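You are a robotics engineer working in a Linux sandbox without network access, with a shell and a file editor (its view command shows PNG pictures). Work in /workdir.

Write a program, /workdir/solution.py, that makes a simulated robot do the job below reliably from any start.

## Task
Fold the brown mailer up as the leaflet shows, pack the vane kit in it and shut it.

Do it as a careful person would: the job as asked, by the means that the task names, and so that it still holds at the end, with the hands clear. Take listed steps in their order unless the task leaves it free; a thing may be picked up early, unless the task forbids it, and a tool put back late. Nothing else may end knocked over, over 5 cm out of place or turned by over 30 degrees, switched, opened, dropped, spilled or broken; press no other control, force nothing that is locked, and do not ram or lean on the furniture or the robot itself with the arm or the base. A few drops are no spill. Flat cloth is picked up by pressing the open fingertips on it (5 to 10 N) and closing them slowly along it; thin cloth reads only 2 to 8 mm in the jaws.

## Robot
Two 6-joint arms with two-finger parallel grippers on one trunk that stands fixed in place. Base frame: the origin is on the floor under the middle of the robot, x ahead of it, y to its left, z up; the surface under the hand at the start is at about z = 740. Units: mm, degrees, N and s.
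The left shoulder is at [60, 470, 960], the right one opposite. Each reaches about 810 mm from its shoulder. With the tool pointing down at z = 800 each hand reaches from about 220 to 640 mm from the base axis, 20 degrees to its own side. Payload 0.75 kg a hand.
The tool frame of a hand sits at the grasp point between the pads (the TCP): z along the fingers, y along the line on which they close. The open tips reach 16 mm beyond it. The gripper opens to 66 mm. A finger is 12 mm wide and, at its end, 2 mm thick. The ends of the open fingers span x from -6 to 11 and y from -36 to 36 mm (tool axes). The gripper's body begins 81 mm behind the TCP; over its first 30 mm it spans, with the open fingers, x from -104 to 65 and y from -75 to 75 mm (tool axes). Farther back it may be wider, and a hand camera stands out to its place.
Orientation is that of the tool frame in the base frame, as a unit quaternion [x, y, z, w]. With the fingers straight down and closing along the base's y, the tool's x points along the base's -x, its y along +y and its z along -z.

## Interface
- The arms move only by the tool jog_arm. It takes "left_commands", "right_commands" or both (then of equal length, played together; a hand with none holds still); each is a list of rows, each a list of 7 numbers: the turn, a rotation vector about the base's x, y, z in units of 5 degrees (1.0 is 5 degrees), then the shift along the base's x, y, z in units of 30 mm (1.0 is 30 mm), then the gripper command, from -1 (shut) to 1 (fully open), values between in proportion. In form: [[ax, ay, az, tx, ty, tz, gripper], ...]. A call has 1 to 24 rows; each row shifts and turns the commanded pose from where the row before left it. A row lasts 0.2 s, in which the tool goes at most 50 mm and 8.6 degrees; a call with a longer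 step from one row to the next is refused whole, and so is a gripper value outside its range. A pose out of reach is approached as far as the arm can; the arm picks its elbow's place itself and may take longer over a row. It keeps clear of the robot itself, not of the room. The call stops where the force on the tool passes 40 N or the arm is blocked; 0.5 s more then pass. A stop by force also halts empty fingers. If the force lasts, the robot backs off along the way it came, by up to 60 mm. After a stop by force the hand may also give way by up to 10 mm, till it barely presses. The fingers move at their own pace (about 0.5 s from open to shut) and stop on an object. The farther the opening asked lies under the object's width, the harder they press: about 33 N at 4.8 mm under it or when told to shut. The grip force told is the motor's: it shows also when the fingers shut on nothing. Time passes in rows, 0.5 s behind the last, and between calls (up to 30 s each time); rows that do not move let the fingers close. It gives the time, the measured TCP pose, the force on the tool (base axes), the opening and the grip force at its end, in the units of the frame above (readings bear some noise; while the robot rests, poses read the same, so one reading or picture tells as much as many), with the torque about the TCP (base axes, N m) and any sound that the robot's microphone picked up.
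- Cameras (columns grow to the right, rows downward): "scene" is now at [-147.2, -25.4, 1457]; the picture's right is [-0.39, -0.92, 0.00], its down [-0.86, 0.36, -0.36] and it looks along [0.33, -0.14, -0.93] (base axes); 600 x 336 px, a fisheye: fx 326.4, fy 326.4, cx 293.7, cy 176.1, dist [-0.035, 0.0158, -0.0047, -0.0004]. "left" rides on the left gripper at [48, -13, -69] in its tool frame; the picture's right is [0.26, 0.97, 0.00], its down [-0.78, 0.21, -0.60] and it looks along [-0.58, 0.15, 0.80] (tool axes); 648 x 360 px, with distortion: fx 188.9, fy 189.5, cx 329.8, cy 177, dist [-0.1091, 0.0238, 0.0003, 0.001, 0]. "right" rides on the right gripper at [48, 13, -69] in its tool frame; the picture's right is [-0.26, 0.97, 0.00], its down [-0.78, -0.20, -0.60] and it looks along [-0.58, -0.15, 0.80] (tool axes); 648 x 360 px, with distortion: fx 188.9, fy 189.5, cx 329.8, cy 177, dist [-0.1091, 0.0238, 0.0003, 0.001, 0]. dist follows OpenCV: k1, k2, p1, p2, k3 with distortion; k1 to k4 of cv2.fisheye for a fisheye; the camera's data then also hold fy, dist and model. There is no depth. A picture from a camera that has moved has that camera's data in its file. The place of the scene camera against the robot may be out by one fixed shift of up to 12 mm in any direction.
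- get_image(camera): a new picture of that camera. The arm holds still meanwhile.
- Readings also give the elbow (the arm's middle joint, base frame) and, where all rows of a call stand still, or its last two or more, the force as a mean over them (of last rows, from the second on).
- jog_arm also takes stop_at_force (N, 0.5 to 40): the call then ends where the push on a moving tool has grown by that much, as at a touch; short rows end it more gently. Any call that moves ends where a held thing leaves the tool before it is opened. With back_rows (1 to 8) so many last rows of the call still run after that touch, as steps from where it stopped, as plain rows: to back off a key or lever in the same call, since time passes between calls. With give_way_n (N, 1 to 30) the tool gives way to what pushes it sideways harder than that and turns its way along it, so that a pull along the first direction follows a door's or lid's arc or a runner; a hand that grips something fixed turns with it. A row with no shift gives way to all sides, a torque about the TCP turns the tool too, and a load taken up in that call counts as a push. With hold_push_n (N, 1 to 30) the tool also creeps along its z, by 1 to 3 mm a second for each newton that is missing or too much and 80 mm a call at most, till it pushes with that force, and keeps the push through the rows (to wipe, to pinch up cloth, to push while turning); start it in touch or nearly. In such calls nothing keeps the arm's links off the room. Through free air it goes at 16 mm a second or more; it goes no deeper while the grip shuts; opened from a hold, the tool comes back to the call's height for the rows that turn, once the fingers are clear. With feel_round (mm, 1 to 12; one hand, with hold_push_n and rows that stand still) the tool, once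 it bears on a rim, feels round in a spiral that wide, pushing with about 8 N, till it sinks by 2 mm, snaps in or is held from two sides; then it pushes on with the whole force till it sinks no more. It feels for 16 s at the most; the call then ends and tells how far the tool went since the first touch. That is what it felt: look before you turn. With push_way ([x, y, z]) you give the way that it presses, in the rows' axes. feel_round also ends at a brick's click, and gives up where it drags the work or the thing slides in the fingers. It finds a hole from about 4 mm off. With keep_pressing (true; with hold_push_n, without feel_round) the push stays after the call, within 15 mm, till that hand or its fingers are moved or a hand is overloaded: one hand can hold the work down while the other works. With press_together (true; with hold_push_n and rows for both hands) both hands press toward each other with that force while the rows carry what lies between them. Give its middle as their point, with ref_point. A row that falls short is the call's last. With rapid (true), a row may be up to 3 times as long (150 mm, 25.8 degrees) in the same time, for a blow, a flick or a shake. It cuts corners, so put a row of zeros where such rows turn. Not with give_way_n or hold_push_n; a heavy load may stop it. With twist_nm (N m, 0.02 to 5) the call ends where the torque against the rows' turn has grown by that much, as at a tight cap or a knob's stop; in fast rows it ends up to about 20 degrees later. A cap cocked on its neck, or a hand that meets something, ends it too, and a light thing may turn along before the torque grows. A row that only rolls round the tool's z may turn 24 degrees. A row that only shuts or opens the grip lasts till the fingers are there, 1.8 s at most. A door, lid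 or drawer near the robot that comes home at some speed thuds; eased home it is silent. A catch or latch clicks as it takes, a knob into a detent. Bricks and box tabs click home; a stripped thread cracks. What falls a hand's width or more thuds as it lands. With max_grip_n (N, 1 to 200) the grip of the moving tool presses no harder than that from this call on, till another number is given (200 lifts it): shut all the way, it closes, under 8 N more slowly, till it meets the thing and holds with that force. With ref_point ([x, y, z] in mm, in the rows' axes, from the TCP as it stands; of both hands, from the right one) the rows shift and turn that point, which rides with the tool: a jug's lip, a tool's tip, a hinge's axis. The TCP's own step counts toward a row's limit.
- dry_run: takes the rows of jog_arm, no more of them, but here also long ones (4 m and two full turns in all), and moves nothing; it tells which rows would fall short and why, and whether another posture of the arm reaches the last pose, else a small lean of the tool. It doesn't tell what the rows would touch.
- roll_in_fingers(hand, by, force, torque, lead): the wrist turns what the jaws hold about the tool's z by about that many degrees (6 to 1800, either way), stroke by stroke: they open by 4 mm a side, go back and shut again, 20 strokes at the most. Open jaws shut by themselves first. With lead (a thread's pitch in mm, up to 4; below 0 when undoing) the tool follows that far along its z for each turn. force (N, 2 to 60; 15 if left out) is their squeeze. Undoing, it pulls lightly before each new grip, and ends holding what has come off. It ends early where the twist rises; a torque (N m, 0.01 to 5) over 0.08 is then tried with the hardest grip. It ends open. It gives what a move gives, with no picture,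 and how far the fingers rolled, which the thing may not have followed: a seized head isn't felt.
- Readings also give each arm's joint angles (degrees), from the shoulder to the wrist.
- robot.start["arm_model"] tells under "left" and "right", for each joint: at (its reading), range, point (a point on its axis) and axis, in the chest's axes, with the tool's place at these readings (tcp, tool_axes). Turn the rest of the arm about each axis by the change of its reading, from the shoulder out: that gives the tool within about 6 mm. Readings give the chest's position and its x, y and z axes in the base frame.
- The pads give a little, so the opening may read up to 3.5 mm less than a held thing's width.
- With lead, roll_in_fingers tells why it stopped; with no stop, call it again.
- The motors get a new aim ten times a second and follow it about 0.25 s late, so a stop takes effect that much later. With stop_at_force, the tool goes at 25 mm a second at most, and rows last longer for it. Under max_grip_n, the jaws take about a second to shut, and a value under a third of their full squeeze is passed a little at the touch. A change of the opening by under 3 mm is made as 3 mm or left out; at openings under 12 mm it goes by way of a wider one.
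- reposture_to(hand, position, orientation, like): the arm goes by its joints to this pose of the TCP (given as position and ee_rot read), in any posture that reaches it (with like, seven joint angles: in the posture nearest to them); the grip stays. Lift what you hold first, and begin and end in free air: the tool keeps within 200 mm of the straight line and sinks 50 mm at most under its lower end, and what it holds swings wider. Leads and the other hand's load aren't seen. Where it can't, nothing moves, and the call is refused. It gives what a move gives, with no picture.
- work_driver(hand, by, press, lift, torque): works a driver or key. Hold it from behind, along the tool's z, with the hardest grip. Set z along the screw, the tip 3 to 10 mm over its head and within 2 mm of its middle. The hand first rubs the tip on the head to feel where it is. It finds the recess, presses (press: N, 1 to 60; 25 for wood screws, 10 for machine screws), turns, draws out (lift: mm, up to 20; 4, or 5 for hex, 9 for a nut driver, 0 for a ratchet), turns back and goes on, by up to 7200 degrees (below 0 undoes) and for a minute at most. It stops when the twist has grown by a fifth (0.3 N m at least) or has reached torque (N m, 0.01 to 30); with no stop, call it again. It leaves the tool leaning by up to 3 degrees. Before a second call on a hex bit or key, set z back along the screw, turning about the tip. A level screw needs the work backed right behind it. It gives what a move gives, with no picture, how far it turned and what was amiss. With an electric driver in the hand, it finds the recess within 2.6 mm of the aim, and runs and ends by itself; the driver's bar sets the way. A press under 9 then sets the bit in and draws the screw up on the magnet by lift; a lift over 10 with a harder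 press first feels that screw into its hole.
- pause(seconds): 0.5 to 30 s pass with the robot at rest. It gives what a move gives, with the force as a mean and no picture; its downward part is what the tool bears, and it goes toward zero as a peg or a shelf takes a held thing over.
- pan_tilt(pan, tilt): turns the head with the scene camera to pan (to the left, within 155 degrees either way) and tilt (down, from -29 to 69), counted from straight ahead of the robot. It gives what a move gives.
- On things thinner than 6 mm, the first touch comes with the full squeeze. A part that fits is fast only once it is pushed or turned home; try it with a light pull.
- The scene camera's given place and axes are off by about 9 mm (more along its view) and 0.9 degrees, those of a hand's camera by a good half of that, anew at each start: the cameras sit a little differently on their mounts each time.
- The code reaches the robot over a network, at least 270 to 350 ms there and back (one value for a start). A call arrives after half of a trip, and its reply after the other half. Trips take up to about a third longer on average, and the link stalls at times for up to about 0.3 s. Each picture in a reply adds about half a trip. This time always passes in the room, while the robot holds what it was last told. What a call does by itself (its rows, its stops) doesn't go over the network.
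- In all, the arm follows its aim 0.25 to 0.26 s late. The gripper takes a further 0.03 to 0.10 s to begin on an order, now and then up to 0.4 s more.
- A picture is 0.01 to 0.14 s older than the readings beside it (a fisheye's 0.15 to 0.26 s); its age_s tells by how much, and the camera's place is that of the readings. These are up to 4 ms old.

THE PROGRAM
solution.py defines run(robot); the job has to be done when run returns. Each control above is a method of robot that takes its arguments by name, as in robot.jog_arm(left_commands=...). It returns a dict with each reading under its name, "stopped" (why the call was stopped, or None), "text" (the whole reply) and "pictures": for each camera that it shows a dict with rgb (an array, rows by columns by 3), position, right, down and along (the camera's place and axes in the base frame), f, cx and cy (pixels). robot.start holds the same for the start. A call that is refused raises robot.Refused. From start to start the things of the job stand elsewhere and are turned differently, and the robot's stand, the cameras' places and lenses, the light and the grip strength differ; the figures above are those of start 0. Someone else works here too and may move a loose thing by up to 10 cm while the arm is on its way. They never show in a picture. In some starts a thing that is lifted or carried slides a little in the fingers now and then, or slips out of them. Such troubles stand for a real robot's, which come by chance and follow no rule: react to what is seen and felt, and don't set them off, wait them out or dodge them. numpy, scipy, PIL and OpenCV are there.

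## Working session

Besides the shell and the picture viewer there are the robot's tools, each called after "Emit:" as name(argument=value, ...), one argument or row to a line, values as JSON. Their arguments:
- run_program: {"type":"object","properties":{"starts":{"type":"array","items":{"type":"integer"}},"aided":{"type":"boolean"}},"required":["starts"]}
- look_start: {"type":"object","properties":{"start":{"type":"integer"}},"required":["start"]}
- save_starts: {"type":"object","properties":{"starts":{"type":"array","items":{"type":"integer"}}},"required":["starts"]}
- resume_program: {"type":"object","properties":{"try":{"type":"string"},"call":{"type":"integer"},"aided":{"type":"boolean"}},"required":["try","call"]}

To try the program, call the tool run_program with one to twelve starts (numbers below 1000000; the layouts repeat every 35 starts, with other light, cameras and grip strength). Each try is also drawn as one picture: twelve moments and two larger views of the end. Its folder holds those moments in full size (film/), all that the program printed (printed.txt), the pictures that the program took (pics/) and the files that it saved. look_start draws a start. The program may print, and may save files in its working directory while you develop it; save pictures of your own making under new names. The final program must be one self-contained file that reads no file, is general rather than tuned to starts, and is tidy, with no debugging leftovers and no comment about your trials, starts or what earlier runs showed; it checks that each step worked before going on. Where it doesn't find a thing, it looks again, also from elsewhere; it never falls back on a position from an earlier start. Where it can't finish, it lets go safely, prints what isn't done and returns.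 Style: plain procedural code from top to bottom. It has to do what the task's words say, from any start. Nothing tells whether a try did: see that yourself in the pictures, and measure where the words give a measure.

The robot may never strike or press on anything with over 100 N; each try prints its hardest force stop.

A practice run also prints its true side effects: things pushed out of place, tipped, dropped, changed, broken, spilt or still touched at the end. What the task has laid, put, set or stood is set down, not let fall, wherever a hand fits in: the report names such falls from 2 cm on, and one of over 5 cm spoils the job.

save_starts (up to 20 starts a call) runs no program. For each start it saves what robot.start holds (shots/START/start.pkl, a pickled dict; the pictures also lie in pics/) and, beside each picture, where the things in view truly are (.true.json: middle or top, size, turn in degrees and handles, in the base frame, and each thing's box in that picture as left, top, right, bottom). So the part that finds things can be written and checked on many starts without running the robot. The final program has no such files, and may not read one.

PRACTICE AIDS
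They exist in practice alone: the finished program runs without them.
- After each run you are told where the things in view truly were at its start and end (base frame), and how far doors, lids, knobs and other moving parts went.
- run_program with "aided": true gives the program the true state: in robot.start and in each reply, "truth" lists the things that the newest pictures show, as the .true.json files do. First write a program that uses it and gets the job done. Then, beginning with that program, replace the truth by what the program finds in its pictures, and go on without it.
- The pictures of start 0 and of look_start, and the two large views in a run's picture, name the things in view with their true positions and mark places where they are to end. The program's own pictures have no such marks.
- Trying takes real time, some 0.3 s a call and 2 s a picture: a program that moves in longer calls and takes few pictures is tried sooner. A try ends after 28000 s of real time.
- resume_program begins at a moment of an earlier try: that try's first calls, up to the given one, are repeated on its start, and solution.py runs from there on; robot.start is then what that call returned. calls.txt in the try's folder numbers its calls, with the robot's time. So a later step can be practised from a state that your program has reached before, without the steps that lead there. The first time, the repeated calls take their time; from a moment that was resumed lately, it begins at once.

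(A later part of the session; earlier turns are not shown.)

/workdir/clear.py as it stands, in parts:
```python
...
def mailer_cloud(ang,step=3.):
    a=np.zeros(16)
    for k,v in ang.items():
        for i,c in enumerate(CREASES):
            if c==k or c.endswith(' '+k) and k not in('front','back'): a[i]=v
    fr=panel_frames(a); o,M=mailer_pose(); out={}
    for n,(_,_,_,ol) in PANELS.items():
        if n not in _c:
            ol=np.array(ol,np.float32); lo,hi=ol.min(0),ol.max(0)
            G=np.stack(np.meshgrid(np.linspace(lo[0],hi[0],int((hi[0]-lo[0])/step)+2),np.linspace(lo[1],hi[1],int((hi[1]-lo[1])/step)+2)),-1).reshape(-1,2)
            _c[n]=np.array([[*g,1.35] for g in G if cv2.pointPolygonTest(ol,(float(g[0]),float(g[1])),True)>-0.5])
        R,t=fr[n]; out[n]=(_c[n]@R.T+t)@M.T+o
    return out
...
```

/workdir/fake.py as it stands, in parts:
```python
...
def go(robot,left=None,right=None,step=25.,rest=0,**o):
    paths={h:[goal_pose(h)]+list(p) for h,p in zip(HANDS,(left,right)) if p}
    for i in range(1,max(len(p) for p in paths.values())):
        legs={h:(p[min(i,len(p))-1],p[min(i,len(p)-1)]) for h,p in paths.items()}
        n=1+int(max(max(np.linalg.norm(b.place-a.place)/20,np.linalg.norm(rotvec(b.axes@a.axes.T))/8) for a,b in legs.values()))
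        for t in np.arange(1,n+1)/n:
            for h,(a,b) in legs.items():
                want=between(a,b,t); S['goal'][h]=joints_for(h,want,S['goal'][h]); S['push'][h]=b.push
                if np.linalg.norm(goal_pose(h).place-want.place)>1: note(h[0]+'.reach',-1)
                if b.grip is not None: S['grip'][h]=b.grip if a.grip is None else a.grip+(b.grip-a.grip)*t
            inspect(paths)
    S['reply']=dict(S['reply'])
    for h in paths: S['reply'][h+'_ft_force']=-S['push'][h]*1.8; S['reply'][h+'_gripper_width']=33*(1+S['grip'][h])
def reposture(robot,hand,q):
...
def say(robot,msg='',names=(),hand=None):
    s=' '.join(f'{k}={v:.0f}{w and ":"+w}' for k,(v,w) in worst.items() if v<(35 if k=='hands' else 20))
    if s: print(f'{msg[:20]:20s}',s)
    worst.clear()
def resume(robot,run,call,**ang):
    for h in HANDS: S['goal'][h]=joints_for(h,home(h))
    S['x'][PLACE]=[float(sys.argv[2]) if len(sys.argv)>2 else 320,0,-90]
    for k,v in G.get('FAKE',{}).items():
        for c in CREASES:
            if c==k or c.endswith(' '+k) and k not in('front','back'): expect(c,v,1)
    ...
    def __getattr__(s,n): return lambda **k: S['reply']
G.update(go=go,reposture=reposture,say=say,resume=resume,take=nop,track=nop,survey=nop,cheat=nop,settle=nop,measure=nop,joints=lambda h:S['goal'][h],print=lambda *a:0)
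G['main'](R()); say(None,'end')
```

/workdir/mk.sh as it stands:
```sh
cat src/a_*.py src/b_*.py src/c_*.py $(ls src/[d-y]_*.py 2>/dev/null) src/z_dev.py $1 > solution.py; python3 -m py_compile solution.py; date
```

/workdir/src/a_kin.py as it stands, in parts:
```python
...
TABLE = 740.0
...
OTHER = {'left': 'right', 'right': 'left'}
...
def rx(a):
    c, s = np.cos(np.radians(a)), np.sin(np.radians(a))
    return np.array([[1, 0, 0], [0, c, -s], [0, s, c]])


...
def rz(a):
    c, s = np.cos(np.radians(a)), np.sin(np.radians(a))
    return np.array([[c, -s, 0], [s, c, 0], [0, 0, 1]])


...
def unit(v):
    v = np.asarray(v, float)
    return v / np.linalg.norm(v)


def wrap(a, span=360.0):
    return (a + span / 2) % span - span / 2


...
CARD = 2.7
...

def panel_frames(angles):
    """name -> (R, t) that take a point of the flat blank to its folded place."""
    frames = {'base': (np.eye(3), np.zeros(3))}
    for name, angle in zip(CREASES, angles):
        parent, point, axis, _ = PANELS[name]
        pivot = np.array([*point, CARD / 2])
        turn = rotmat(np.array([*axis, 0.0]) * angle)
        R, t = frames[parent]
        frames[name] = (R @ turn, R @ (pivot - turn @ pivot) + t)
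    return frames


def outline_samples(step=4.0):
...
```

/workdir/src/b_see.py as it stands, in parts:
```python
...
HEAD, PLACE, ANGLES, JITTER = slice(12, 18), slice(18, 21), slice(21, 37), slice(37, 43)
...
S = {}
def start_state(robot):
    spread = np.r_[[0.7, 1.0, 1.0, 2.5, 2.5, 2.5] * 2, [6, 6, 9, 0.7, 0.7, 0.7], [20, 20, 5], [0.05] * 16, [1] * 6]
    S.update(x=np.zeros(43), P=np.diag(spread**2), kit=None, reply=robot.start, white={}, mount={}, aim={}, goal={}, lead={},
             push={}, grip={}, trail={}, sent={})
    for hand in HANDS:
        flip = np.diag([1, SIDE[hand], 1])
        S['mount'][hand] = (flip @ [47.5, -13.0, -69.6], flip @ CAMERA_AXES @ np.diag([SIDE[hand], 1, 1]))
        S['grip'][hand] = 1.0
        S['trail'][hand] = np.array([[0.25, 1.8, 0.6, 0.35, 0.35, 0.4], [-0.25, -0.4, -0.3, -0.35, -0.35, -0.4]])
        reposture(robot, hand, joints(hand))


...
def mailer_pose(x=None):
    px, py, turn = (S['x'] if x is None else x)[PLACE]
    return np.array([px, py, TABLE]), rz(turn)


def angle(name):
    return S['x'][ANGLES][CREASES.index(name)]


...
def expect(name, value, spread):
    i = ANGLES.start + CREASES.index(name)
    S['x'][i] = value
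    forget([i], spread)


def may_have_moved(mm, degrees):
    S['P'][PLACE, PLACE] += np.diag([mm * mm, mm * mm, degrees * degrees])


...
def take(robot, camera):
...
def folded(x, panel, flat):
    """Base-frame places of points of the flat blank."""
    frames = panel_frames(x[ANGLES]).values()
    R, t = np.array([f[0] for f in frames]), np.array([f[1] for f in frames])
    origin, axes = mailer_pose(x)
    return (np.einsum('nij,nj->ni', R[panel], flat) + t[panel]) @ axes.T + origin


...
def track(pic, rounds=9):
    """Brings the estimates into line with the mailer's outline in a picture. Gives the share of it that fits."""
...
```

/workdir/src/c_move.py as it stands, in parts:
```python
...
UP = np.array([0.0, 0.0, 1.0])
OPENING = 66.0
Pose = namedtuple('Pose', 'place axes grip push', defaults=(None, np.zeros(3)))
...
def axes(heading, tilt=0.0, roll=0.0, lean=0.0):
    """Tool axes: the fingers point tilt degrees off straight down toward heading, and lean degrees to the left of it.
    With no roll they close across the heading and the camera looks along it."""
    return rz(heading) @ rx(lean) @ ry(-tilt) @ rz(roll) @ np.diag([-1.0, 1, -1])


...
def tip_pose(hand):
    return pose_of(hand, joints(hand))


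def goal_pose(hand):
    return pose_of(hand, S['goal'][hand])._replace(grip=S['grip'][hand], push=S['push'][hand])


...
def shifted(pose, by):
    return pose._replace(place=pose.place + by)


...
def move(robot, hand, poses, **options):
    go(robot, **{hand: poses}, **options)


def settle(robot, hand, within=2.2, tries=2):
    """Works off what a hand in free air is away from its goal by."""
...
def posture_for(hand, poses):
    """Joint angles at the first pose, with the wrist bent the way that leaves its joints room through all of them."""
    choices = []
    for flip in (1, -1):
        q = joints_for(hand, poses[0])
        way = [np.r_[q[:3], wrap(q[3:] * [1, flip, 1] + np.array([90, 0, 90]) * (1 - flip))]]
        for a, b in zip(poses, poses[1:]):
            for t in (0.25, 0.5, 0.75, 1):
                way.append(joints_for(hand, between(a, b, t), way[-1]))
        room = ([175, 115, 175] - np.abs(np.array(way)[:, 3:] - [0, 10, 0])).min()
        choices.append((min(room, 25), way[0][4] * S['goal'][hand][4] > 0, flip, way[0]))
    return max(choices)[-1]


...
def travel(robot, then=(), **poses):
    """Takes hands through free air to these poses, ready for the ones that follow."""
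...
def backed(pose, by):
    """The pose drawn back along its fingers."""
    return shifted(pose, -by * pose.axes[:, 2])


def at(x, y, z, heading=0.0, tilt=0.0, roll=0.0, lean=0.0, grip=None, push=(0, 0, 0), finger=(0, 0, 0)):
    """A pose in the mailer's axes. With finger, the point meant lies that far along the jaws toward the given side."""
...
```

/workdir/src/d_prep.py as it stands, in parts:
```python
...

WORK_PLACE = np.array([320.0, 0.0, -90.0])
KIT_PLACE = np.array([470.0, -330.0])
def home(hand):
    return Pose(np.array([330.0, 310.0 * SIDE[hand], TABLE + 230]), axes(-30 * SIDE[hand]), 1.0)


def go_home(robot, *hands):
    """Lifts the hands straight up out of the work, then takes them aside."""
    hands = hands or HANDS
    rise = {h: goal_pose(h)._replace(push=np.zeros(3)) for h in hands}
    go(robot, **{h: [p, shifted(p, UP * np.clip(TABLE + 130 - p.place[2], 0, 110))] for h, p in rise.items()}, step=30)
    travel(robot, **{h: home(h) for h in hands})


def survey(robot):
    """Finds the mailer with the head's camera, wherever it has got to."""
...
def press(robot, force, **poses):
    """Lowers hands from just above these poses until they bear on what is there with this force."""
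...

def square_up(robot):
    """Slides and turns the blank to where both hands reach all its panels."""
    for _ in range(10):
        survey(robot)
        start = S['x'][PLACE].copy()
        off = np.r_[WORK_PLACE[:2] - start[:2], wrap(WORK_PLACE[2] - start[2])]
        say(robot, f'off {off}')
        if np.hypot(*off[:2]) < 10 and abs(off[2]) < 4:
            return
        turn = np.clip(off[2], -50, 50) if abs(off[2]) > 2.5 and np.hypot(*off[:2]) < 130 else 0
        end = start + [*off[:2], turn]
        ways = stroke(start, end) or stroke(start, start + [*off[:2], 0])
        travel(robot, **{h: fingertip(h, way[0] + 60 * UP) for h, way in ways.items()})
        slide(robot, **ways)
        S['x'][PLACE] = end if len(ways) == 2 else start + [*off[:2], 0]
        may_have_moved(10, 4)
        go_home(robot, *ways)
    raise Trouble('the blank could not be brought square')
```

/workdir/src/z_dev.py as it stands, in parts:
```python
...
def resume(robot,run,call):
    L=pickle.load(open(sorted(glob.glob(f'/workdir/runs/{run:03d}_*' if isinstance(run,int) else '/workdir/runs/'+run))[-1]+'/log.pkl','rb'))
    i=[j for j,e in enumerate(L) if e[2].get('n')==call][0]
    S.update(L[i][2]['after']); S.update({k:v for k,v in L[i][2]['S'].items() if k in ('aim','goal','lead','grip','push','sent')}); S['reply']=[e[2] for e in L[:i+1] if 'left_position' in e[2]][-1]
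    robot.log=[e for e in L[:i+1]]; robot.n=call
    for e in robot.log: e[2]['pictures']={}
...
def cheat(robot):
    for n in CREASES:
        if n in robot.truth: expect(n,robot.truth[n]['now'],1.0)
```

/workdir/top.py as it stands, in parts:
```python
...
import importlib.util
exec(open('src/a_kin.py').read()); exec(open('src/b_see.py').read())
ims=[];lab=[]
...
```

View /workdir/v/topall.png

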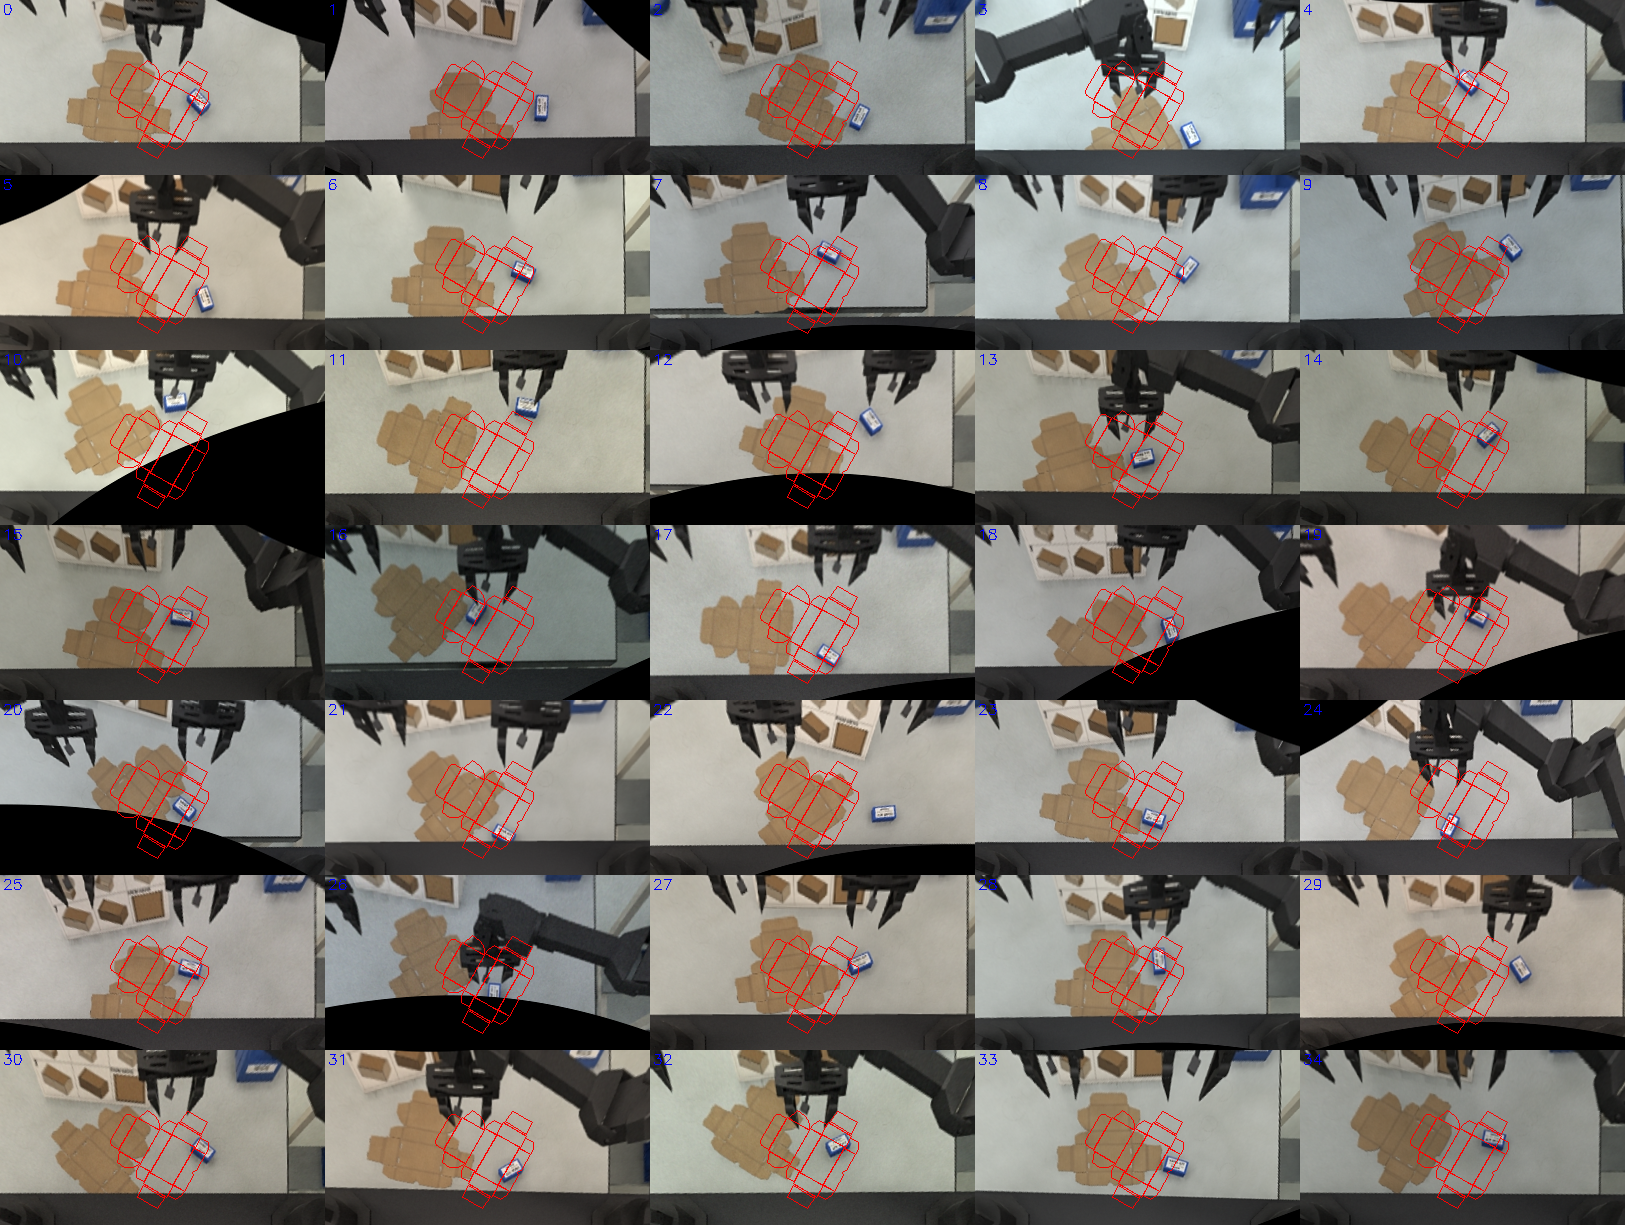

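```bash
cd /workdir && python3 - <<'E'
s=open('src/a_kin.py').read()
s=s.replace('''def panel_frames(angles):
    """name -> (R, t) that take a point of the flat blank to its folded place."""''','''def panel_frames(angles, lying='base'):
    """name -> (R, t) that take a point of the flat blank to its folded place, with one panel lying where it was."""''')
s=s.replace('''        frames[name] = (R @ turn, R @ (pivot - turn @ pivot) + t)
    return frames
''','''        frames[name] = (R @ turn, R @ (pivot - turn @ pivot) + t)
    level, place = frames[lying]
    return {name: (level.T @ R, level.T @ (t - place)) for name, (R, t) in frames.items()}
''')
open('src/a_kin.py','w').write(s)
s=open('src/b_see.py').read()
s=s.replace("frames = panel_frames(x[ANGLES]).values()","frames = panel_frames(x[ANGLES], S['lying']).values()")
s=s.replace("push={}, grip={}, trail={}, sent={})","push={}, grip={}, trail={}, sent={}, lying='base')")
open('src/b_see.py','w').write(s)
s=open('clear.py').read()
s=s.replace("fr=panel_frames(a);","fr=panel_frames(a,S['lying']);")
open('clear.py','w').write(s)
s=open('src/z_dev.py').read()
s=s.replace("    S.update(L[i][2]['after']);","    S['lying']='base'; S.update(L[i][2]['after']);")
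open('src/z_dev.py','w').write(s)
s=open('src/d_prep.py').read()
s=s.replace("WORK_PLACE = np.array([320.0, 0.0, -90.0])","FIRST_PLACE = np.array([350.0, -40.0, -30.0])\nWORK_PLACE = np.array([378.0, 0.0, -90.0])")
s=s.replace("def square_up(robot):","def square_up(robot, place):").replace("np.r_[WORK_PLACE[:2] - start[:2], wrap(WORK_PLACE[2] - start[2])]","np.r_[place[:2] - start[:2], wrap(place[2] - start[2])]")
open('src/d_prep.py','w').write(s)
s=open('fake.py').read()
s=s.replace("    S['x'][PLACE]=[float(sys.argv[2]) if len(sys.argv)>2 else 320,0,-90]","    S['x'][PLACE]=eval(sys.argv[2]) if len(sys.argv)>2 else WORK_PLACE")
s=s.replace("settle=nop,","settle=nop,square_up=nop,")
open('fake.py','w').write(s)
E
cat > src/e_fold.py <<'E'


# ---------------------------------------------------------------- folding

SPRING_BACK = 30.0


def hold(robot, hand, x, y, force=18, **stance):
    """Holds the mailer down with shut fingers."""
    pose = at(x, y, CARD + 1.5, grip=-1.0, **stance)
    travel(robot, then=[pose], **{hand: shifted(pose, 90 * UP)})
    press(robot, force, **{hand: pose})


def let_go(robot, hand, rise=60):
    pose = goal_pose(hand)._replace(push=np.zeros(3))
    move(robot, hand, [pose, shifted(pose, 15 * UP), shifted(pose, rise * UP)], step=12)


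def about(crease, inward, opening, **stance):
    """Gives poses for the outer one of two fingers behind a panel, by the panel's turn and the distance from its crease.
    The finger may push along the panel, toward the crease, and across it."""
    inward = np.array([*inward, 0.0])

    def pose(turn, radius, along=0.0, across=0.0, aside=(0, 0, 0), **changes):
        c, s = np.cos(np.radians(turn)), np.sin(np.radians(turn))
        out, on = s * UP - c * inward, c * UP + s * inward
        return at(*(crease + radius * out + aside), grip=opening / 33 - 1, push=across * on - along * out,
                  finger=-opening / 2 * inward, **{**stance, **changes})

    return pose


def lift_edge(robot, hand, finger, length, along, across, upto):
    """Raises a panel that lies flat on the table: a finger pushes on its edge and takes it up by friction."""
    start = finger(0, length + 6)
    travel(robot, then=[start, finger(upto, length)], **{hand: shifted(backed(start, 50), 25 * UP)})
    may_have_moved(3, 1)
    track(take(robot, hand))
    start = finger(0, length + 6)
    move(robot, hand, [shifted(start, 10 * UP)])
    settle(robot, hand)
    say(robot, 'ready', hand=hand)
    move(robot, hand, [start, start._replace(push=-3 * UP)], step=4)
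    lag = (tip_pose(hand).place - start.place) * UP
    way = [finger(0, length + 6, 0, -1), finger(0, length, 2, -1), finger(0, length, along, -1)]
    move(robot, hand, [shifted(p, lag) for p in way], step=3)
    say(robot, 'pushed', hand=hand)
    inward = unit(finger(0, length, along).push)
    lag = lag + inward * np.clip((tip_pose(hand).place - way[-1].place) @ inward, -5, 5)
    move(robot, hand, [shifted(way[-1], lag)], step=3)
    for t in np.arange(13, upto + 1, 13):
        move(robot, hand, [shifted(finger(u, length - min(u, 20) / 15, along, across * min(1, u / 20)), lag) for u in (t - 8.6, t - 4.3, t)], step=length / 14)
        say(robot, f'{t}', S['watch'], hand=hand)


def tip_up_base(robot):
    """Bends the back crease by raising the base at its front edge while the back wall is held on the table."""
    hold(robot, 'left', 25, 72, heading=-90, tilt=40)
    finger = about((25, 52.5, 1.5), (0, 1), 66, heading=90, tilt=10, roll=ROLL)
    lift_edge(robot, 'right', finger, 157.9, 6, 1.6, 78)
    move(robot, 'right', [finger(70, 158, 2), finger(50, 165), finger(40, 185)], step=15)
    S['lying'] = 'back'
    expect('back', 72 - SPRING_BACK, 8)
    say(robot, 'off', S['watch'], hand='right')


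def fold_front(robot, degrees):
    """Takes the raised front wall by its faces, folds it up and lays the base down again."""
    def grasp(rise, turn, grip, radius=25, push=0.0):
        origin, frame = mailer_pose()
        crease = [0, 52.5, CARD / 2] + rx(-rise) @ [25, -105, 0]
        return Pose(origin + frame @ (crease + rx(-rise - turn) @ [0, -radius, 0]),
                    frame @ axes(90, 90 - rise - turn, ROLL), grip, -push * UP)

    rise = angle('back')
    travel(robot, then=[grasp(0, degrees, -1)], right=grasp(rise, 0, 1.0, 85))
    move(robot, 'right', [grasp(rise, 0, 1.0)], step=15)
    say(robot, 'round', S['watch'], hand='right')
    move(robot, 'right', [grasp(rise, 0, -1.0)], rest=3)
    say(robot, f"shut {S['reply']['right_gripper_width']}", S['watch'], hand='right')
    let_go(robot, 'left', 30)
    travel(robot, left=home('left'))
    S['lying'] = 'base'
    for share in (0.5, 1):
        move(robot, 'right', [grasp(rise * (1 - t), degrees * t, -1.0, push=4 * t) for t in share - np.array([.4, .3, .2, .1, 0])], step=12)
        say(robot, f'fold {share}', S['watch'], hand='right')
    last = degrees - SPRING_BACK
    expect('front', last, 6)
    way = [grasp(0, last, -1.0, push=2)]
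    for place in np.linspace(S['x'][PLACE], WORK_PLACE, 6)[1:]:
        S['x'][PLACE] = place
        way.append(grasp(0, last, -1.0, push=2))
    move(robot, 'right', way, step=15)
    say(robot, 'turned', S['watch'], hand='right')
    move(robot, 'right', [grasp(0, last, -1.0), grasp(0, last, 0.0)], rest=2)
    move(robot, 'right', [grasp(0, last, 0.0, 100)], step=20)
    say(robot, 'left', S['watch'], hand='right')
    may_have_moved(6, 3)


def bend_wall(robot, name, degrees):
    """Takes the front or back wall by its right ear and turns it about its crease, with the base against the table."""
    side = 1 if name == 'back' else -1

    def grasp(turn, grip, push=0.0):
        origin, frame = mailer_pose()
        wall = rx(side * (turn - 90))
        return Pose(origin + frame @ ([95, side * 52.5, CARD / 2] + wall @ [0, 0, 18]), frame @ wall @ axes(180, 43), grip, -push * UP)

    first = np.clip(angle(name), 62, 90)
    travel(robot, then=[grasp(first, 0), grasp(degrees, 0)], right=shifted(backed(grasp(first, 0.4), 70), 40 * UP))
    may_have_moved(2, 1)
    print(track(take(robot, 'right')))
    move(robot, 'right', [backed(grasp(first, 0.6), 60), grasp(first, 0.6)], step=15)
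    say(robot, 'round', S['watch'], hand='right')
    move(robot, 'right', [grasp(first, -1.0)], rest=3)
    say(robot, 'shut', S['watch'], hand='right')
    move(robot, 'right', [grasp(t, -1.0, 5) for t in np.linspace(first, degrees, 6)], step=8)
    say(robot, f'bent {degrees}', S['watch'], hand='right')
    last = degrees - SPRING_BACK - 4
    expect(name, last, 6)
    move(robot, 'right', [grasp(last, -1.0, 5), grasp(last, -1.0), grasp(last, -0.3)], step=8, rest=2)
    move(robot, 'right', [backed(grasp(last, -0.3), 70)], step=15)
    say(robot, 'left', S['watch'], hand='right')
E
cat > e13.py <<'E'
ROLL=90
def main(robot):
    resume(robot,"026_start9",59); W=S['watch']=['back','front']
    square_up(robot,FIRST_PLACE); say(robot,'square')
    tip_up_base(robot); take(robot,'scene'); cheat(robot)
    if angle('back')<25: return
    fold_front(robot,118)
    go_home(robot); take(robot,'scene'); cheat(robot); survey(robot); say(robot,f"{S['x'][PLACE]} {angle('front'):.1f} {angle('back'):.1f} {angle('lid'):.1f}",['front','back','lid'])
    S['watch']=['back','right back ear']
    bend_wall(robot,'back',120); go_home(robot,'right')
    take(robot,'scene'); cheat(robot); survey(robot); say(robot,f"{S['x'][PLACE]} {angle('front'):.1f} {angle('back'):.1f} {angle('lid'):.1f}",['front','back','lid'])
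E
python3 fake.py e13.py [350,-40,-30]; sed 's/ROLL=90/ROLL=-90/' e13.py > /tmp/e.py; echo; python3 fake.py /tmp/e.py [350,-40,-30]
```

```text
52                   hands=33:d405/finger
65                   hands=7:d405/tip
78                   hands=1:d405/tip
off                  hands=1:d405/tip
   reposture right [ 48.   6. 136. -42. -13. -57.]
round                r.chest=15:d405
fold 0.5             r.joint=-3:[  52   28   99 -178  -43   81] r.sing=10
fold 1               r.joint=-8:[  54   63   44 -183 -101   84]
turned               r.joint=-7:[  54   54   60 -182  -86   84]
left                 r.joint=-7:[  60   45   74 -182  -60  151]
   reposture right [ 31.  -6. 111.   0.  75.   1.]
[378.   0. -90.] 88. r.joint=-7:[  60   38   71 -182  -69  151]
   reposture right [  21.   44.   76. -128.  -75.  101.]
round                r.box=18:rail/right wing
shut                 r.box=18:rail/right wing
bent 120             r.box=18:rail/right wing
left                 r.box=15:d405/right wing
   reposture right [ 31.  -6. 111.   0.  75.   1.]

52                   hands=33:d405/finger
65                   hands=7:d405/tip
78                   hands=1:d405/tip
off                  hands=1:d405/tip
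   reposture right [ 47.   7. 136. -46. -14. 126.]
fold 0.5             r.joint=-85:[  52   28   99 -178  -43  260] r.sing=11
fold 1               r.joint=-89:[  53   53   59 -182  -87  264]
turned               r.joint=-156:[  60   44   76 -182  -59  331]
left                 r.joint=-156:[  60   44   76 -182  -59  331]
   reposture right [ 31.  -6. 111.   0.  75.   1.]
[378.   0. -90.] 88. r.joint=-156:[  60   37   73 -182  -68  331]
   reposture right [  21.   44.   76. -128.  -75.  101.]
round                r.box=18:rail/right wing
shut                 r.box=18:rail/right wing
bent 120             r.box=18:rail/right wing
left                 r.box=15:d405/right wing
   reposture right [ 31.  -6. 111.   0.  75.   1.]
```

```bash
cd /workdir && python3 - <<'E'
s=open('src/e_fold.py').read()
a=s.index('def tip_up_base'); b=s.index('def bend_wall')
s=s[:a]+'''def tip_up_base(robot):
    """Bends the back crease by raising the base at its front edge while the back wall is held on the table."""
    hold(robot, 'left', 25, 72, heading=-90, tilt=48)
    finger = about((25, 52.5, 1.5), (0, 1), 30, heading=90, tilt=15, roll=90)
    lift_edge(robot, 'right', finger, 157.9, 6, 1.6, 78)
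    move(robot, 'right', [finger(70, 158, 2), finger(50, 165), finger(40, 185)], step=15)
    S['lying'] = 'back'
    expect('back', 72 - SPRING_BACK, 8)
    say(robot, 'off', S['watch'], hand='right')


def wall_grasp(name, x, radius, turn, tilt, grip, push=0.0, rise=0.0, place=None):
    """The right hand's pose with the front or back wall between its fingers; the base may rise from the back crease."""
    side = 1 if name == 'back' else -1
    place = S['x'][PLACE] if place is None else place
    wall = rx(side * (turn - 90) - rise)
    point = [x, 52.5, CARD / 2] + rx(-rise) @ [0, 52.5 * (side - 1), 0] + wall @ [0, 0, radius]
    return Pose(np.r_[place[:2], TABLE] + rz(place[2]) @ point, rz(place[2]) @ wall @ axes(180, tilt), grip, -push * UP)


def fold_front(robot, degrees):
    """Takes the raised front wall by its faces, lays the base down, turns it to the work place and folds the wall up."""
    rise, last = angle('back'), degrees - SPRING_BACK
    down = [wall_grasp('front', 30, 25, 70 * t, 22, -1.0, 3 * t, rise * (1 - t)) for t in np.linspace(0, 1, 6)]
    round = [wall_grasp('front', 30, 25, 70, 22, -1.0, 3, place=p) for p in np.linspace(S['x'][PLACE], WORK_PLACE, 6)]
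    over = [wall_grasp('front', 30, 25, t, 22, -1.0, 4, place=WORK_PLACE) for t in np.linspace(70, degrees, 6)]
    travel(robot, then=down + round + over, right=backed(down[0], 60)._replace(grip=1.0))
    move(robot, 'right', [down[0]._replace(grip=1.0)], step=15)
    say(robot, 'round', S['watch'], hand='right')
    move(robot, 'right', down[:1], rest=3)
    say(robot, f"shut {S['reply']['right_gripper_width']}", S['watch'], hand='right')
    let_go(robot, 'left', 30)
    travel(robot, left=home('left'))
    S['lying'] = 'base'
    for way in (down, round, over):
        move(robot, 'right', way, step=12)
        say(robot, f'fold', S['watch'], hand='right')
    S['x'][PLACE] = WORK_PLACE
    expect('front', last, 6)
    end = wall_grasp('front', 30, 25, last, 22, -1.0)
    move(robot, 'right', [end._replace(push=-2 * UP), end, end._replace(grip=0.0)], step=10, rest=2)
    move(robot, 'right', [backed(end, 70)._replace(grip=0.0)], step=20)
    say(robot, 'left', S['watch'], hand='right')
    may_have_moved(6, 3)


'''+s[b:]
a=s.index("    side = 1 if name == 'back' else -1\n\n    def grasp"); b=s.index("    first = np.clip")
s=s[:a]+'''    def grasp(turn, grip, push=0.0):
        return wall_grasp(name, 95, 18, turn, 43, grip, push)

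'''+s[b:]
open('src/e_fold.py','w').write(s)
E
python3 fake.py e13.py [350,-40,-30]; echo;  python3 fake.py e13.py [370,-30,-45]
```

```text
ready                l.table=15:cam
78                   hands=32:d405/tip
   reposture right [ 29.  16. 125. -97. -43. -18.]
fold                 l.table=15:cam
fold                 r.joint=-33:[  63   33  107 -208  -14  174] r.sing=14
fold                 r.joint=-33:[  63   33  107 -208  -14  174]
left                 r.joint=15:[  53   25  101 -160  -37  128]
   reposture right [ 31.  -6. 111.   0.  75.   1.]
[378.   0. -90.] 88. r.joint=12:[  53   21   99 -163  -43  131]
   reposture right [  21.   44.   76. -128.  -75.  101.]
round                r.box=18:rail/right wing
shut                 r.box=18:rail/right wing
bent 120             r.box=18:rail/right wing
left                 r.box=15:d405/right wing
   reposture right [ 31.  -6. 111.   0.  75.   1.]

ready                l.joint=-46:[-36  85  11 -47  92 101] l.table=16:cam l.reach=-1
78                   hands=32:d405/tip
   reposture right [ 38.  12. 132. -73. -29. -25.]
fold                 l.joint=-46:[-36  85  11 -47  92 101] l.table=16:cam
fold                 r.joint=-33:[  63   33  107 -208  -14  174] r.sing=15
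fold                 r.joint=-33:[  63   33  107 -208  -14  174]
left                 r.joint=15:[  53   25  101 -160  -37  128]
   reposture right [ 31.  -6. 111.   0.  75.   1.]
[378.   0. -90.] 88. r.joint=12:[  53   21   99 -163  -43  131]
   reposture right [  21.   44.   76. -128.  -75.  101.]
round                r.box=18:rail/right wing
shut                 r.box=18:rail/right wing
bent 120             r.box=18:rail/right wing
left                 r.box=15:d405/right wing
   reposture right [ 31.  -6. 111.   0.  75.   1.]
```

```bash
cd /workdir && sed -i "s/25, 70 \* t, 22/25, 92 * t, 22/; s/25, 70, 22, -1.0, 3, place/25, 92, 22, -1.0, 3, place/; s/np.linspace(70, degrees, 6)/np.linspace(92, degrees, 5)/" src/e_fold.py && python3 fake.py e13.py [350,-40,-30]; echo;  python3 fake.py e13.py [345,-20,-40]; sh mk.sh e13.py
```

```text
ready                l.table=15:cam
78                   hands=32:d405/tip
   reposture right [ 29.  16. 125. -97. -43. -18.]
fold                 l.table=15:cam r.joint=18:[  43   43   82 -157  -66   62]
fold                 r.joint=18:[  43   43   82 -157  -66   62]
left                 r.joint=15:[  53   25  101 -160  -37  128]
   reposture right [ 31.  -6. 111.   0.  75.   1.]
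[378.   0. -90.] 88. r.joint=12:[  53   21   99 -163  -43  131]
   reposture right [  21.   44.   76. -128.  -75.  101.]
round                r.box=18:rail/right wing
shut                 r.box=18:rail/right wing
bent 120             r.box=18:rail/right wing
left                 r.box=15:d405/right wing
   reposture right [ 31.  -6. 111.   0.  75.   1.]

ready                l.joint=16:[-36  65  54 -51  74 114] l.table=15:cam r.chest=9:d405
pushed               r.chest=7:d405
13                   r.chest=11:d405
78                   hands=32:d405/tip
   reposture right [ 38.  12. 132. -77. -31. -24.]
fold                 l.joint=16:[-36  65  54 -51  74 114] l.table=15:cam
left                 r.joint=15:[  53   25  101 -160  -37  128]
   reposture right [ 31.  -6. 111.   0.  75.   1.]
[378.   0. -90.] 88. r.joint=12:[  53   21   99 -163  -43  131]
   reposture right [  21.   44.   76. -128.  -75.  101.]
round                r.box=18:rail/right wing
shut                 r.box=18:rail/right wing
bent 120             r.box=18:rail/right wing
left                 r.box=15:d405/right wing
   reposture right [ 31.  -6. 111.   0.  75.   1.]
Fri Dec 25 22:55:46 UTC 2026
```

```bash
cd /workdir && sed -i "s/min(room, 25)/min(room, 10)/" src/c_move.py && python3 fake.py e13.py [350,-40,-30]; sh mk.sh e13.py
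```

```text
ready                l.table=15:cam
78                   hands=32:d405/tip
   reposture right [ 29.  16. 125. -97. -43. -18.]
fold                 l.table=15:cam r.joint=18:[  43   43   82 -157  -66   62]
fold                 r.joint=18:[  43   43   82 -157  -66   62]
left                 r.joint=15:[  53   25  101 -160  -37  128]
   reposture right [ 31.  -6. 111.   0.  75.   1.]
[378.   0. -90.] 88. r.joint=12:[  53   21   99 -163  -43  131]
   reposture right [  21.   44.   76. -128.  -75.  101.]
round                r.box=18:rail/right wing
shut                 r.box=18:rail/right wing
bent 120             r.box=18:rail/right wing
left                 r.box=15:d405/right wing
   reposture right [ 31.  -6. 111.   0.  75.   1.]
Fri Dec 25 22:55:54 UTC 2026
```

Emit:
resume_program(
  try="026_start9",
  call=59,
  aided=true,
)

```text
start 9: the program ran to its end; ended at 186 s after 44 calls; force stops 0; side effects: vk box back is still touched; picture: runs/031_start9/film.png
truly, at the start (base frame, mm): brown mailer middle [349.0, 27.0, 741.0], turned -67.0 degrees; vane kit middle [481.0, -197.0, 753.0], turned -141.0 degrees; brown mailer inside top [352.0, 29.0, 743.0], turned -67.0 degrees; brown mailer right front ear middle [319.0, -102.0, 741.0], turned to -0.0 degrees (shut 90.0, open 0.0); brown mailer left outer wall middle [304.0, 133.0, 741.0], turned to -0.0 degrees (shut 90.0, open 0.0); brown mailer left wall top middle [292.0, 160.0, 741.0], turned to 0.0 degrees (shut 90.0, open 0.0); brown mailer left back ear middle [378.0, 156.0, 741.0], turned to 0.0 degrees (shut 90.0, open 0.0); brown mailer left inner wall middle [281.0, 187.0, 741.0], turned to 0.0 degrees (shut 90.0, open 0.0); brown mailer right wall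 top middle [405.0, -106.0, 741.0], turned to 0.0 degrees (shut 90.0, open 0.0); brown mailer right inner wall middle [416.0, -133.0, 741.0], turned to 0.0 degrees (shut 90.0, open 0.0); brown mailer right outer wall middle [393.0, -79.0, 741.0], turned to -0.0 degrees (shut 90.0, open 0.0); brown mailer left front ear middle [235.0, 96.0, 741.0], turned to -0.0 degrees (shut 90.0, open 0.0); brown mailer back wall middle [422.0, 58.0, 741.0], turned to -0.0 degrees (shut 90.0, open 0.0); brown mailer front wall middle [276.0, -4.0, 741.0], turned to 0.0 degrees (shut 90.0, open 0.0); brown mailer left lid wing middle [456.0, 177.0, 741.0], turned to 0.0 degrees (shut 90.0, open 0.0); brown mailer right back ear middle [462.0, -42.0, 741.0], turned to 0.0 degrees (shut 90.0, open 0.0)
truly, at the end (base frame, mm): brown mailer middle [353.0, -37.0, 743.0], turned -32.0 degrees; vane kit middle [476.0, -335.0, 753.0], turned -155.0 degrees; brown mailer inside top [355.0, -33.0, 744.0], turned -32.0 degrees; brown mailer back wall middle [395.0, 31.0, 741.0], turned to 1.4 degrees (shut 90.0, open 0.0); brown mailer right back ear middle [486.0, -28.0, 742.0], turned to 0.5 degrees (shut 90.0, open 0.0); brown mailer lid middle [436.0, 96.0, 742.0], turned to 0.9 degrees (shut 90.0, open 0.0); brown mailer right lid wing middle [518.0, 46.0, 742.0], turned to 0.5 degrees (shut 90.0, open 0.0); brown mailer right outer wall middle [451.0, -97.0, 743.0], turned to 0.9 degrees (shut 90.0, open 0.0); brown mailer front wall middle [312.0, -104.0, 745.0], turned to 0.2 degrees (shut 90.0, open 0.0); brown mailer left back ear middle [303.0, 86.0, 742.0], turned to 0.4 degrees (shut 90.0, open 0.0); brown mailer right wall top middle [476.0, -113.0, 744.0], turned to -0.1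 degrees (shut 90.0, open 0.0); brown mailer left lid wing middle [355.0, 148.0, 742.0], turned to 0.3 degrees (shut 90.0, open 0.0); brown mailer tuck flap middle [475.0, 159.0, 744.0], turned to 0.4 degrees (shut 90.0, open 0.0); brown mailer right front ear middle [404.0, -159.0, 745.0], turned to 0.1 degrees (shut 90.0, open 0.0); brown mailer left outer wall middle [255.0, 24.0, 743.0], turned to 1.0 degrees (shut 90.0, open 0.0); brown mailer right inner wall middle [501.0, -129.0, 744.0], turned to 0.1 degrees (shut 90.0, open 0.0)
truly, parts that move: brown mailer right front ear turns from 90 (shut) to 0 (open) degrees: -0 at the start, -0 to 0.1 on the way, 0.1 at the end; brown mailer left outer wall turns from 90 (shut) to 0 (open) degrees: -0 at the start, -0 to 1 on the way, 1 at the end; brown mailer left wall top turns from 90 (shut) to 0 (open) degrees: 0 at the start, -0.1 to 0 on the way, -0.1 at the end; brown mailer left back ear turns from 90 (shut) to 0 (open) degrees: 0 at the start, 0 to 0.4 on the way, 0.4 at the end; brown mailer left inner wall turns from 90 (shut) to 0 (open) degrees: 0 at the start, 0 to 0.1 on the way, 0.1 at the end; brown mailer right wall top turns from 90 (shut) to 0 (open) degrees: 0 at the start, -0.1 to 0 on the way, -0.1 at the end; brown mailer right inner wall turns from 90 (shut) to 0 (open) degrees: 0 at the start, 0 to 0.2 on the way, 0.1 at the end; brown mailer right outer wall turns from 90 (shut) to 0 (open) degrees: -0 at the start, -0.1 to 1.1 on the way, 0.9 at the end
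[60] off [ 27.8 -38.6  60.2]  M322,-2,-90,0
[68] off [ 29.6 -23.5  24.8]  M319,-16,-54,0
[76] off [11.  -7.7  6.4]  M339,-32,-36,0
[86] off [-1.1 -1.5  2.4]  M351,-39,-32,0
[86] square  M351,-39,-32,0
[92] ready  M351,-39,-32,0 tip[ 25.1 -97.1  14.7] lag[ 0.1 -0.2 -0.7] F[-2.5, -2.6, 2.6]
[94] pushed  M352,-39,-32,0 tip[ 24.6 -90.6   5.5] lag[-0.4  0.3  0. ] F[-5.5, -10.4, 3.6]
[96] 13 back=11 front=4 M353,-37,-32,11 tip[ 23.8 -85.6  37.9] lag[-1.2  0.1 -2.8] F[-3.8, -4.4, -3.2]
[97] 26 back=1 front=0 M353,-37,-32,1 tip[ 24.8 -68.7  75. ] lag[-0.2  4.7  0.9] F[0.3, -0.2, -2.8]
[98] 39 back=1 front=0 M353,-37,-32,1 tip[ 24.9 -51.9 101. ] lag[-0.1  2.5 -3. ] F[0.5, -1.4, -3.1]
[99] 52 back=1 front=0 M353,-37,-32,1 tip[ 25.4 -28.4 124.2] lag[ 0.4  0.7 -4.6] F[-1.6, -3.8, 0.4]
[100] 65 back=1 front=0 M353,-37,-32,1 tip[ 25.3  -0.1 138. ] lag[ 0.3 -1.2 -9.4] F[-1.8, -4.1, -0.3]
[101] 78 back=1 front=0 M353,-37,-32,1 tip[ 25.6  31.3 145.5] lag[  0.6  -3.4 -13.1] F[-3.6, -5.2, 0.1]
[102] off back=1 front=0 M353,-37,-32,1 tip[ 24.1 -73.2 123.1] lag[-0.9  1.6 -1.2] F[2.8, 3.9, -1.0]
```

```bash
cd /workdir && python3 - <<'E'
s=open('src/e_fold.py').read()
a=s.index("    for t in np.arange(13, upto + 1, 13)"); b=s.index("def tip_up_base")
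s=s[:a]+'''    for t in np.arange(26, upto + 1, 26):
        move(robot, hand, [shifted(finger(u, length - min(u, 20) / 8, along, across * min(1, u / 20)), lag) for u in np.linspace(t - 26, t, 6)[1:]], step=length / 10)
        say(robot, f"{t} {S['reply'][OTHER[hand] + '_ft_force']}", S['watch'], hand=hand)


'''+s[b:]
s=s.replace("157.9, 6, 1.6, 78","157.9, 10, 1.6, 78")
open('src/e_fold.py','w').write(s)
s=open('e13.py').read()
s=s.replace('"026_start9",59','"031_start9",86').replace("    square_up(robot,FIRST_PLACE); say(robot,'square')\n","")
open('e13.py','w').write(s)
E
sh mk.sh e13.py
```

```text
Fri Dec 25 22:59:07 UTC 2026
```

Emit:
resume_program(
  try="031_start9",
  call=86,
  aided=true,
)

```text
start 9: the program ran to its end; ended at 182 s after 14 calls; force stops 0; side effects: vk box back is still touched; picture: runs/032_start9/film.png
truly, at the start (base frame, mm): brown mailer middle [349.0, 27.0, 741.0], turned -67.0 degrees; vane kit middle [481.0, -197.0, 753.0], turned -141.0 degrees; brown mailer inside top [352.0, 29.0, 743.0], turned -67.0 degrees; brown mailer right front ear middle [319.0, -102.0, 741.0], turned to -0.0 degrees (shut 90.0, open 0.0); brown mailer left outer wall middle [304.0, 133.0, 741.0], turned to -0.0 degrees (shut 90.0, open 0.0); brown mailer left wall top middle [292.0, 160.0, 741.0], turned to 0.0 degrees (shut 90.0, open 0.0); brown mailer left back ear middle [378.0, 156.0, 741.0], turned to 0.0 degrees (shut 90.0, open 0.0); brown mailer left inner wall middle [281.0, 187.0, 741.0], turned to 0.0 degrees (shut 90.0, open 0.0); brown mailer right wall top middle [405.0, -106.0, 741.0], turned to 0.0 degrees (shut 90.0, open 0.0); brown mailer right inner wall middle [416.0, -133.0, 741.0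], turned to 0.0 degrees (shut 90.0, open 0.0); brown mailer right outer wall middle [393.0, -79.0, 741.0], turned to -0.0 degrees (shut 90.0, open 0.0); brown mailer left front ear middle [235.0, 96.0, 741.0], turned to -0.0 degrees (shut 90.0, open 0.0); brown mailer back wall middle [422.0, 58.0, 741.0], turned to -0.0 degrees (shut 90.0, open 0.0); brown mailer front wall middle [276.0, -4.0, 741.0], turned to 0.0 degrees (shut 90.0, open 0.0); brown mailer left lid wing middle [456.0, 177.0, 741.0], turned to 0.0 degrees (shut 90.0, open 0.0); brown mailer right back ear middle [462.0, -42.0, 741.0], turned to 0.0 degrees (shut 90.0, open 0.0)
truly, at the end (base frame, mm): brown mailer middle [358.0, -28.0, 742.0], turned -32.0 degrees; vane kit middle [476.0, -335.0, 753.0], turned -155.0 degrees; brown mailer inside top [360.0, -25.0, 743.0], turned -32.0 degrees; brown mailer back wall middle [400.0, 39.0, 741.0], turned to 0.4 degrees (shut 90.0, open 0.0); brown mailer right back ear middle [491.0, -19.0, 742.0], turned to 0.7 degrees (shut 90.0, open 0.0); brown mailer lid middle [441.0, 105.0, 742.0], turned to 0.6 degrees (shut 90.0, open 0.0); brown mailer right outer wall middle [456.0, -89.0, 742.0], turned to 0.7 degrees (shut 90.0, open 0.0); brown mailer right lid wing middle [523.0, 55.0, 742.0], turned to 0.5 degrees (shut 90.0, open 0.0); brown mailer right wall top middle [482.0, -105.0, 742.0], turned to -0.1 degrees (shut 90.0, open 0.0); brown mailer front wall middle [317.0, -95.0, 742.0], turned to 0.5 degrees (shut 90.0, open 0.0); brown mailer left back ear middle [307.0, 94.0, 742.0], turned to 0.6 degrees (shut 90.0, open 0.0); brown mailer left lid wing middle [359.0, 156.0, 742.0], turned to 0.4 degrees (shut 90.0, open 0.0); brown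 mailer left outer wall middle [261.0, 32.0, 742.0], turned to 0.6 degrees (shut 90.0, open 0.0); brown mailer right inner wall middle [507.0, -120.0, 743.0], turned to 0.1 degrees (shut 90.0, open 0.0); brown mailer right front ear middle [409.0, -151.0, 742.0], turned to 0.1 degrees (shut 90.0, open 0.0); brown mailer tuck flap middle [479.0, 167.0, 743.0], turned to 0.4 degrees (shut 90.0, open 0.0)
truly, parts that move: brown mailer right front ear turns from 90 (shut) to 0 (open) degrees: -0 at the start, -0 to 0.1 on the way, 0.1 at the end; brown mailer left outer wall turns from 90 (shut) to 0 (open) degrees: -0 at the start, -0 to 0.6 on the way, 0.6 at the end; brown mailer left wall top turns from 90 (shut) to 0 (open) degrees: 0 at the start, -0.1 to 0 on the way, -0.1 at the end; brown mailer left back ear turns from 90 (shut) to 0 (open) degrees: 0 at the start, 0 to 0.6 on the way, 0.6 at the end; brown mailer left inner wall turns from 90 (shut) to 0 (open) degrees: 0 at the start, 0 to 0.1 on the way, 0.1 at the end; brown mailer right wall top turns from 90 (shut) to 0 (open) degrees: 0 at the start, -0.1 to 0 on the way, -0.1 at the end; brown mailer right inner wall turns from 90 (shut) to 0 (open) degrees: 0 at the start, 0 to 0.2 on the way, 0.1 at the end; brown mailer right outer wall turns from 90 (shut) to 0 (open) degrees: -0 at the start, -0.1 to 0.7 on the way, 0.7 at the end
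[92] ready  M351,-39,-32,0 tip[ 24.8 -97.4  14.8] lag[-0.2 -0.4 -0.5] F[-1.1, -3.0, 1.8]
[94] pushed  M354,-35,-32,1 tip[ 25.8 -85.3   8.1] lag[0.8 5.6 2.6] F[-5.2, -8.0, 1.3]
[96] 26 [-1.1, 1.4, 16.9] back=0 front=0 M358,-28,-32,0 tip[ 25.3 -59.8  75.2] lag[0.3 7.9 1.7] F[0.1, -0.6, -4.6]
[97] 52 [-0.8, 0.1, 16.9] back=0 front=0 M358,-28,-32,0 tip[ 25.  -23.4 118.8] lag[ 0.   0.3 -9.1] F[-2.8, -4.5, -0.4]
[98] 78 [-0.3, 1.4, 16.2] back=0 front=0 M358,-28,-32,0 tip[ 25.3  35.4 135.8] lag[  0.3  -4.3 -21.7] F[-2.7, -4.7, -0.4]
[99] off back=0 front=0 M358,-28,-32,0 tip[ 22.2 -73.7 122.3] lag[-2.8  1.1 -2. ] F[2.8, 4.9, -0.6]
```

```bash
cd /workdir && python3 - <<'E'
s=open('src/e_fold.py').read()
open('v/e_fold_old.py','w').write(s)
a=s.index("def about("); b=s.index("def wall_grasp")
s=s[:a]+'''def grip_for(opening):
    return opening / OPENING * 2 - 1


def pry(robot, name, x, length, upto, lean=0.0):
    """Raises the front or back wall off the table. One fingertip bears on the base beside the crease, the other
    pinches the wall's edge against it and takes it up by friction while the hand tips over."""
    side = 1 if name == 'back' else -1

    def pose(tip, opening, force=0.0, grip=None, inset=7.0):
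        origin, frame = mailer_pose()
        R = rx(side * tip) @ axes(180, lean)
        inner = -side * rx(side * tip)[:, 1] * opening / 2
        return Pose(origin + frame @ ([x, side * (52.5 - inset), CARD] - inner), frame @ R, grip, -force * UP)

    def tip_height(end):
        now = tip_pose('right')
        across = now.axes[:, 1] * np.sign(now.axes[:, 1] @ mailer_pose()[1][:, 1]) * side
        return (now.place + end * across * OPENING / 2)[2], np.degrees(np.arcsin(across[2]))

    travel(robot, then=[pose(0, OPENING), pose(upto, OPENING)], right=shifted(pose(0, OPENING, grip=1.0), 60 * UP))
    may_have_moved(3, 1)
    track(take(robot, 'right'))
    inset = (OPENING - length) / 2
    move(robot, 'right', [shifted(pose(-7, OPENING, inset=inset), 15 * UP)])
    settle(robot, 'right')
    heights = []
    for tip, end, rise in ((-7, 1, 5.3), (3, -1, 0)):
        touch = shifted(pose(tip, OPENING, inset=inset), rise * UP)
        move(robot, 'right', [shifted(touch, 3 * UP), touch, touch._replace(push=-5 * UP)], step=5)
        heights.append(tip_height(end)[0])
        say(robot, f'{tip} {np.array(tip_height(end))}', hand='right')
    level = np.degrees((heights[1] - heights[0] - CARD) / OPENING) * -1
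    level = -level - 2.0
    print('level', level)
    move(robot, 'right', [pose(level, OPENING, 5, inset=inset), pose(level, OPENING, P, inset=inset)], step=3)
    say(robot, f'{np.array(tip_height(1))} {np.array(tip_height(-1))}', hand='right')
    move(robot, 'right', [pose(level, OPENING, P, -1.0, inset=inset)], rest=6, max_grip_n=G)
    opening = S['reply']['right_gripper_width']
    say(robot, f"shut {opening} {S['reply']['right_gripper_force']}", hand='right')
    inset -= (OPENING - opening) / 2
    for t in (12, 30, upto):
        move(robot, 'right', [pose(u, opening + 4, P, inset=inset + 2) for u in np.linspace(level, t, 5)[1:]], step=6)
        level = t
        say(robot, f"{t} {S['reply']['right_gripper_width']} {S['reply']['right_gripper_force']}", S['watch'], hand='right')
    end = pose(upto, opening + 4, inset=inset + 2)
    move(robot, 'right', [end._replace(grip=1.0)], rest=3, max_grip_n=200)
    move(robot, 'right', [backed(end, 15), shifted(backed(end, 50), 30 * UP)], step=15)
    say(robot, 'off', S['watch'], hand='right')
    expect(name, upto - SPRING_BACK + 5, 8)


'''+s[b:]
a=s.index("def fold_front"); b=s.index("def bend_wall")
s=s[:a]+s[b:]
open('src/e_fold.py','w').write(s)
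E
cat > e14.py <<'E'
P,G=9,10
def main(robot):
    resume(robot,"026_start9",59); W=S['watch']=['front']
    square_up(robot,WORK_PLACE); say(robot,'square')
    pry(robot,'front',72,52.9,55,lean=8)
    go_home(robot,'right'); S['watch']=['back','right back ear']
    pry(robot,'back',92,50.6,55)
    go_home(robot,'right'); take(robot,'scene')
E
sed -i "s/S\['reply'\]\[h+'_gripper_width'\]=33\*(1+S\['grip'\]\[h\])/S['reply'][h+'_gripper_width']=max(33*(1+S['grip'][h]),G.get('WIDTH',0))/" fake.py; echo "WIDTH=60" >> e14.py; python3 fake.py e14.py; sh mk.sh e14.py
```

```text
55 60 0.1            r.joint=11:[ 41  66  51  41 102 -51]
off                  r.joint=5:[ 38  68  34  42 115 -43]
-7 [740.  -7.]       r.joint=5:[ 38  68  34  42 115 -43]
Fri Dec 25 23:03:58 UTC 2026
```

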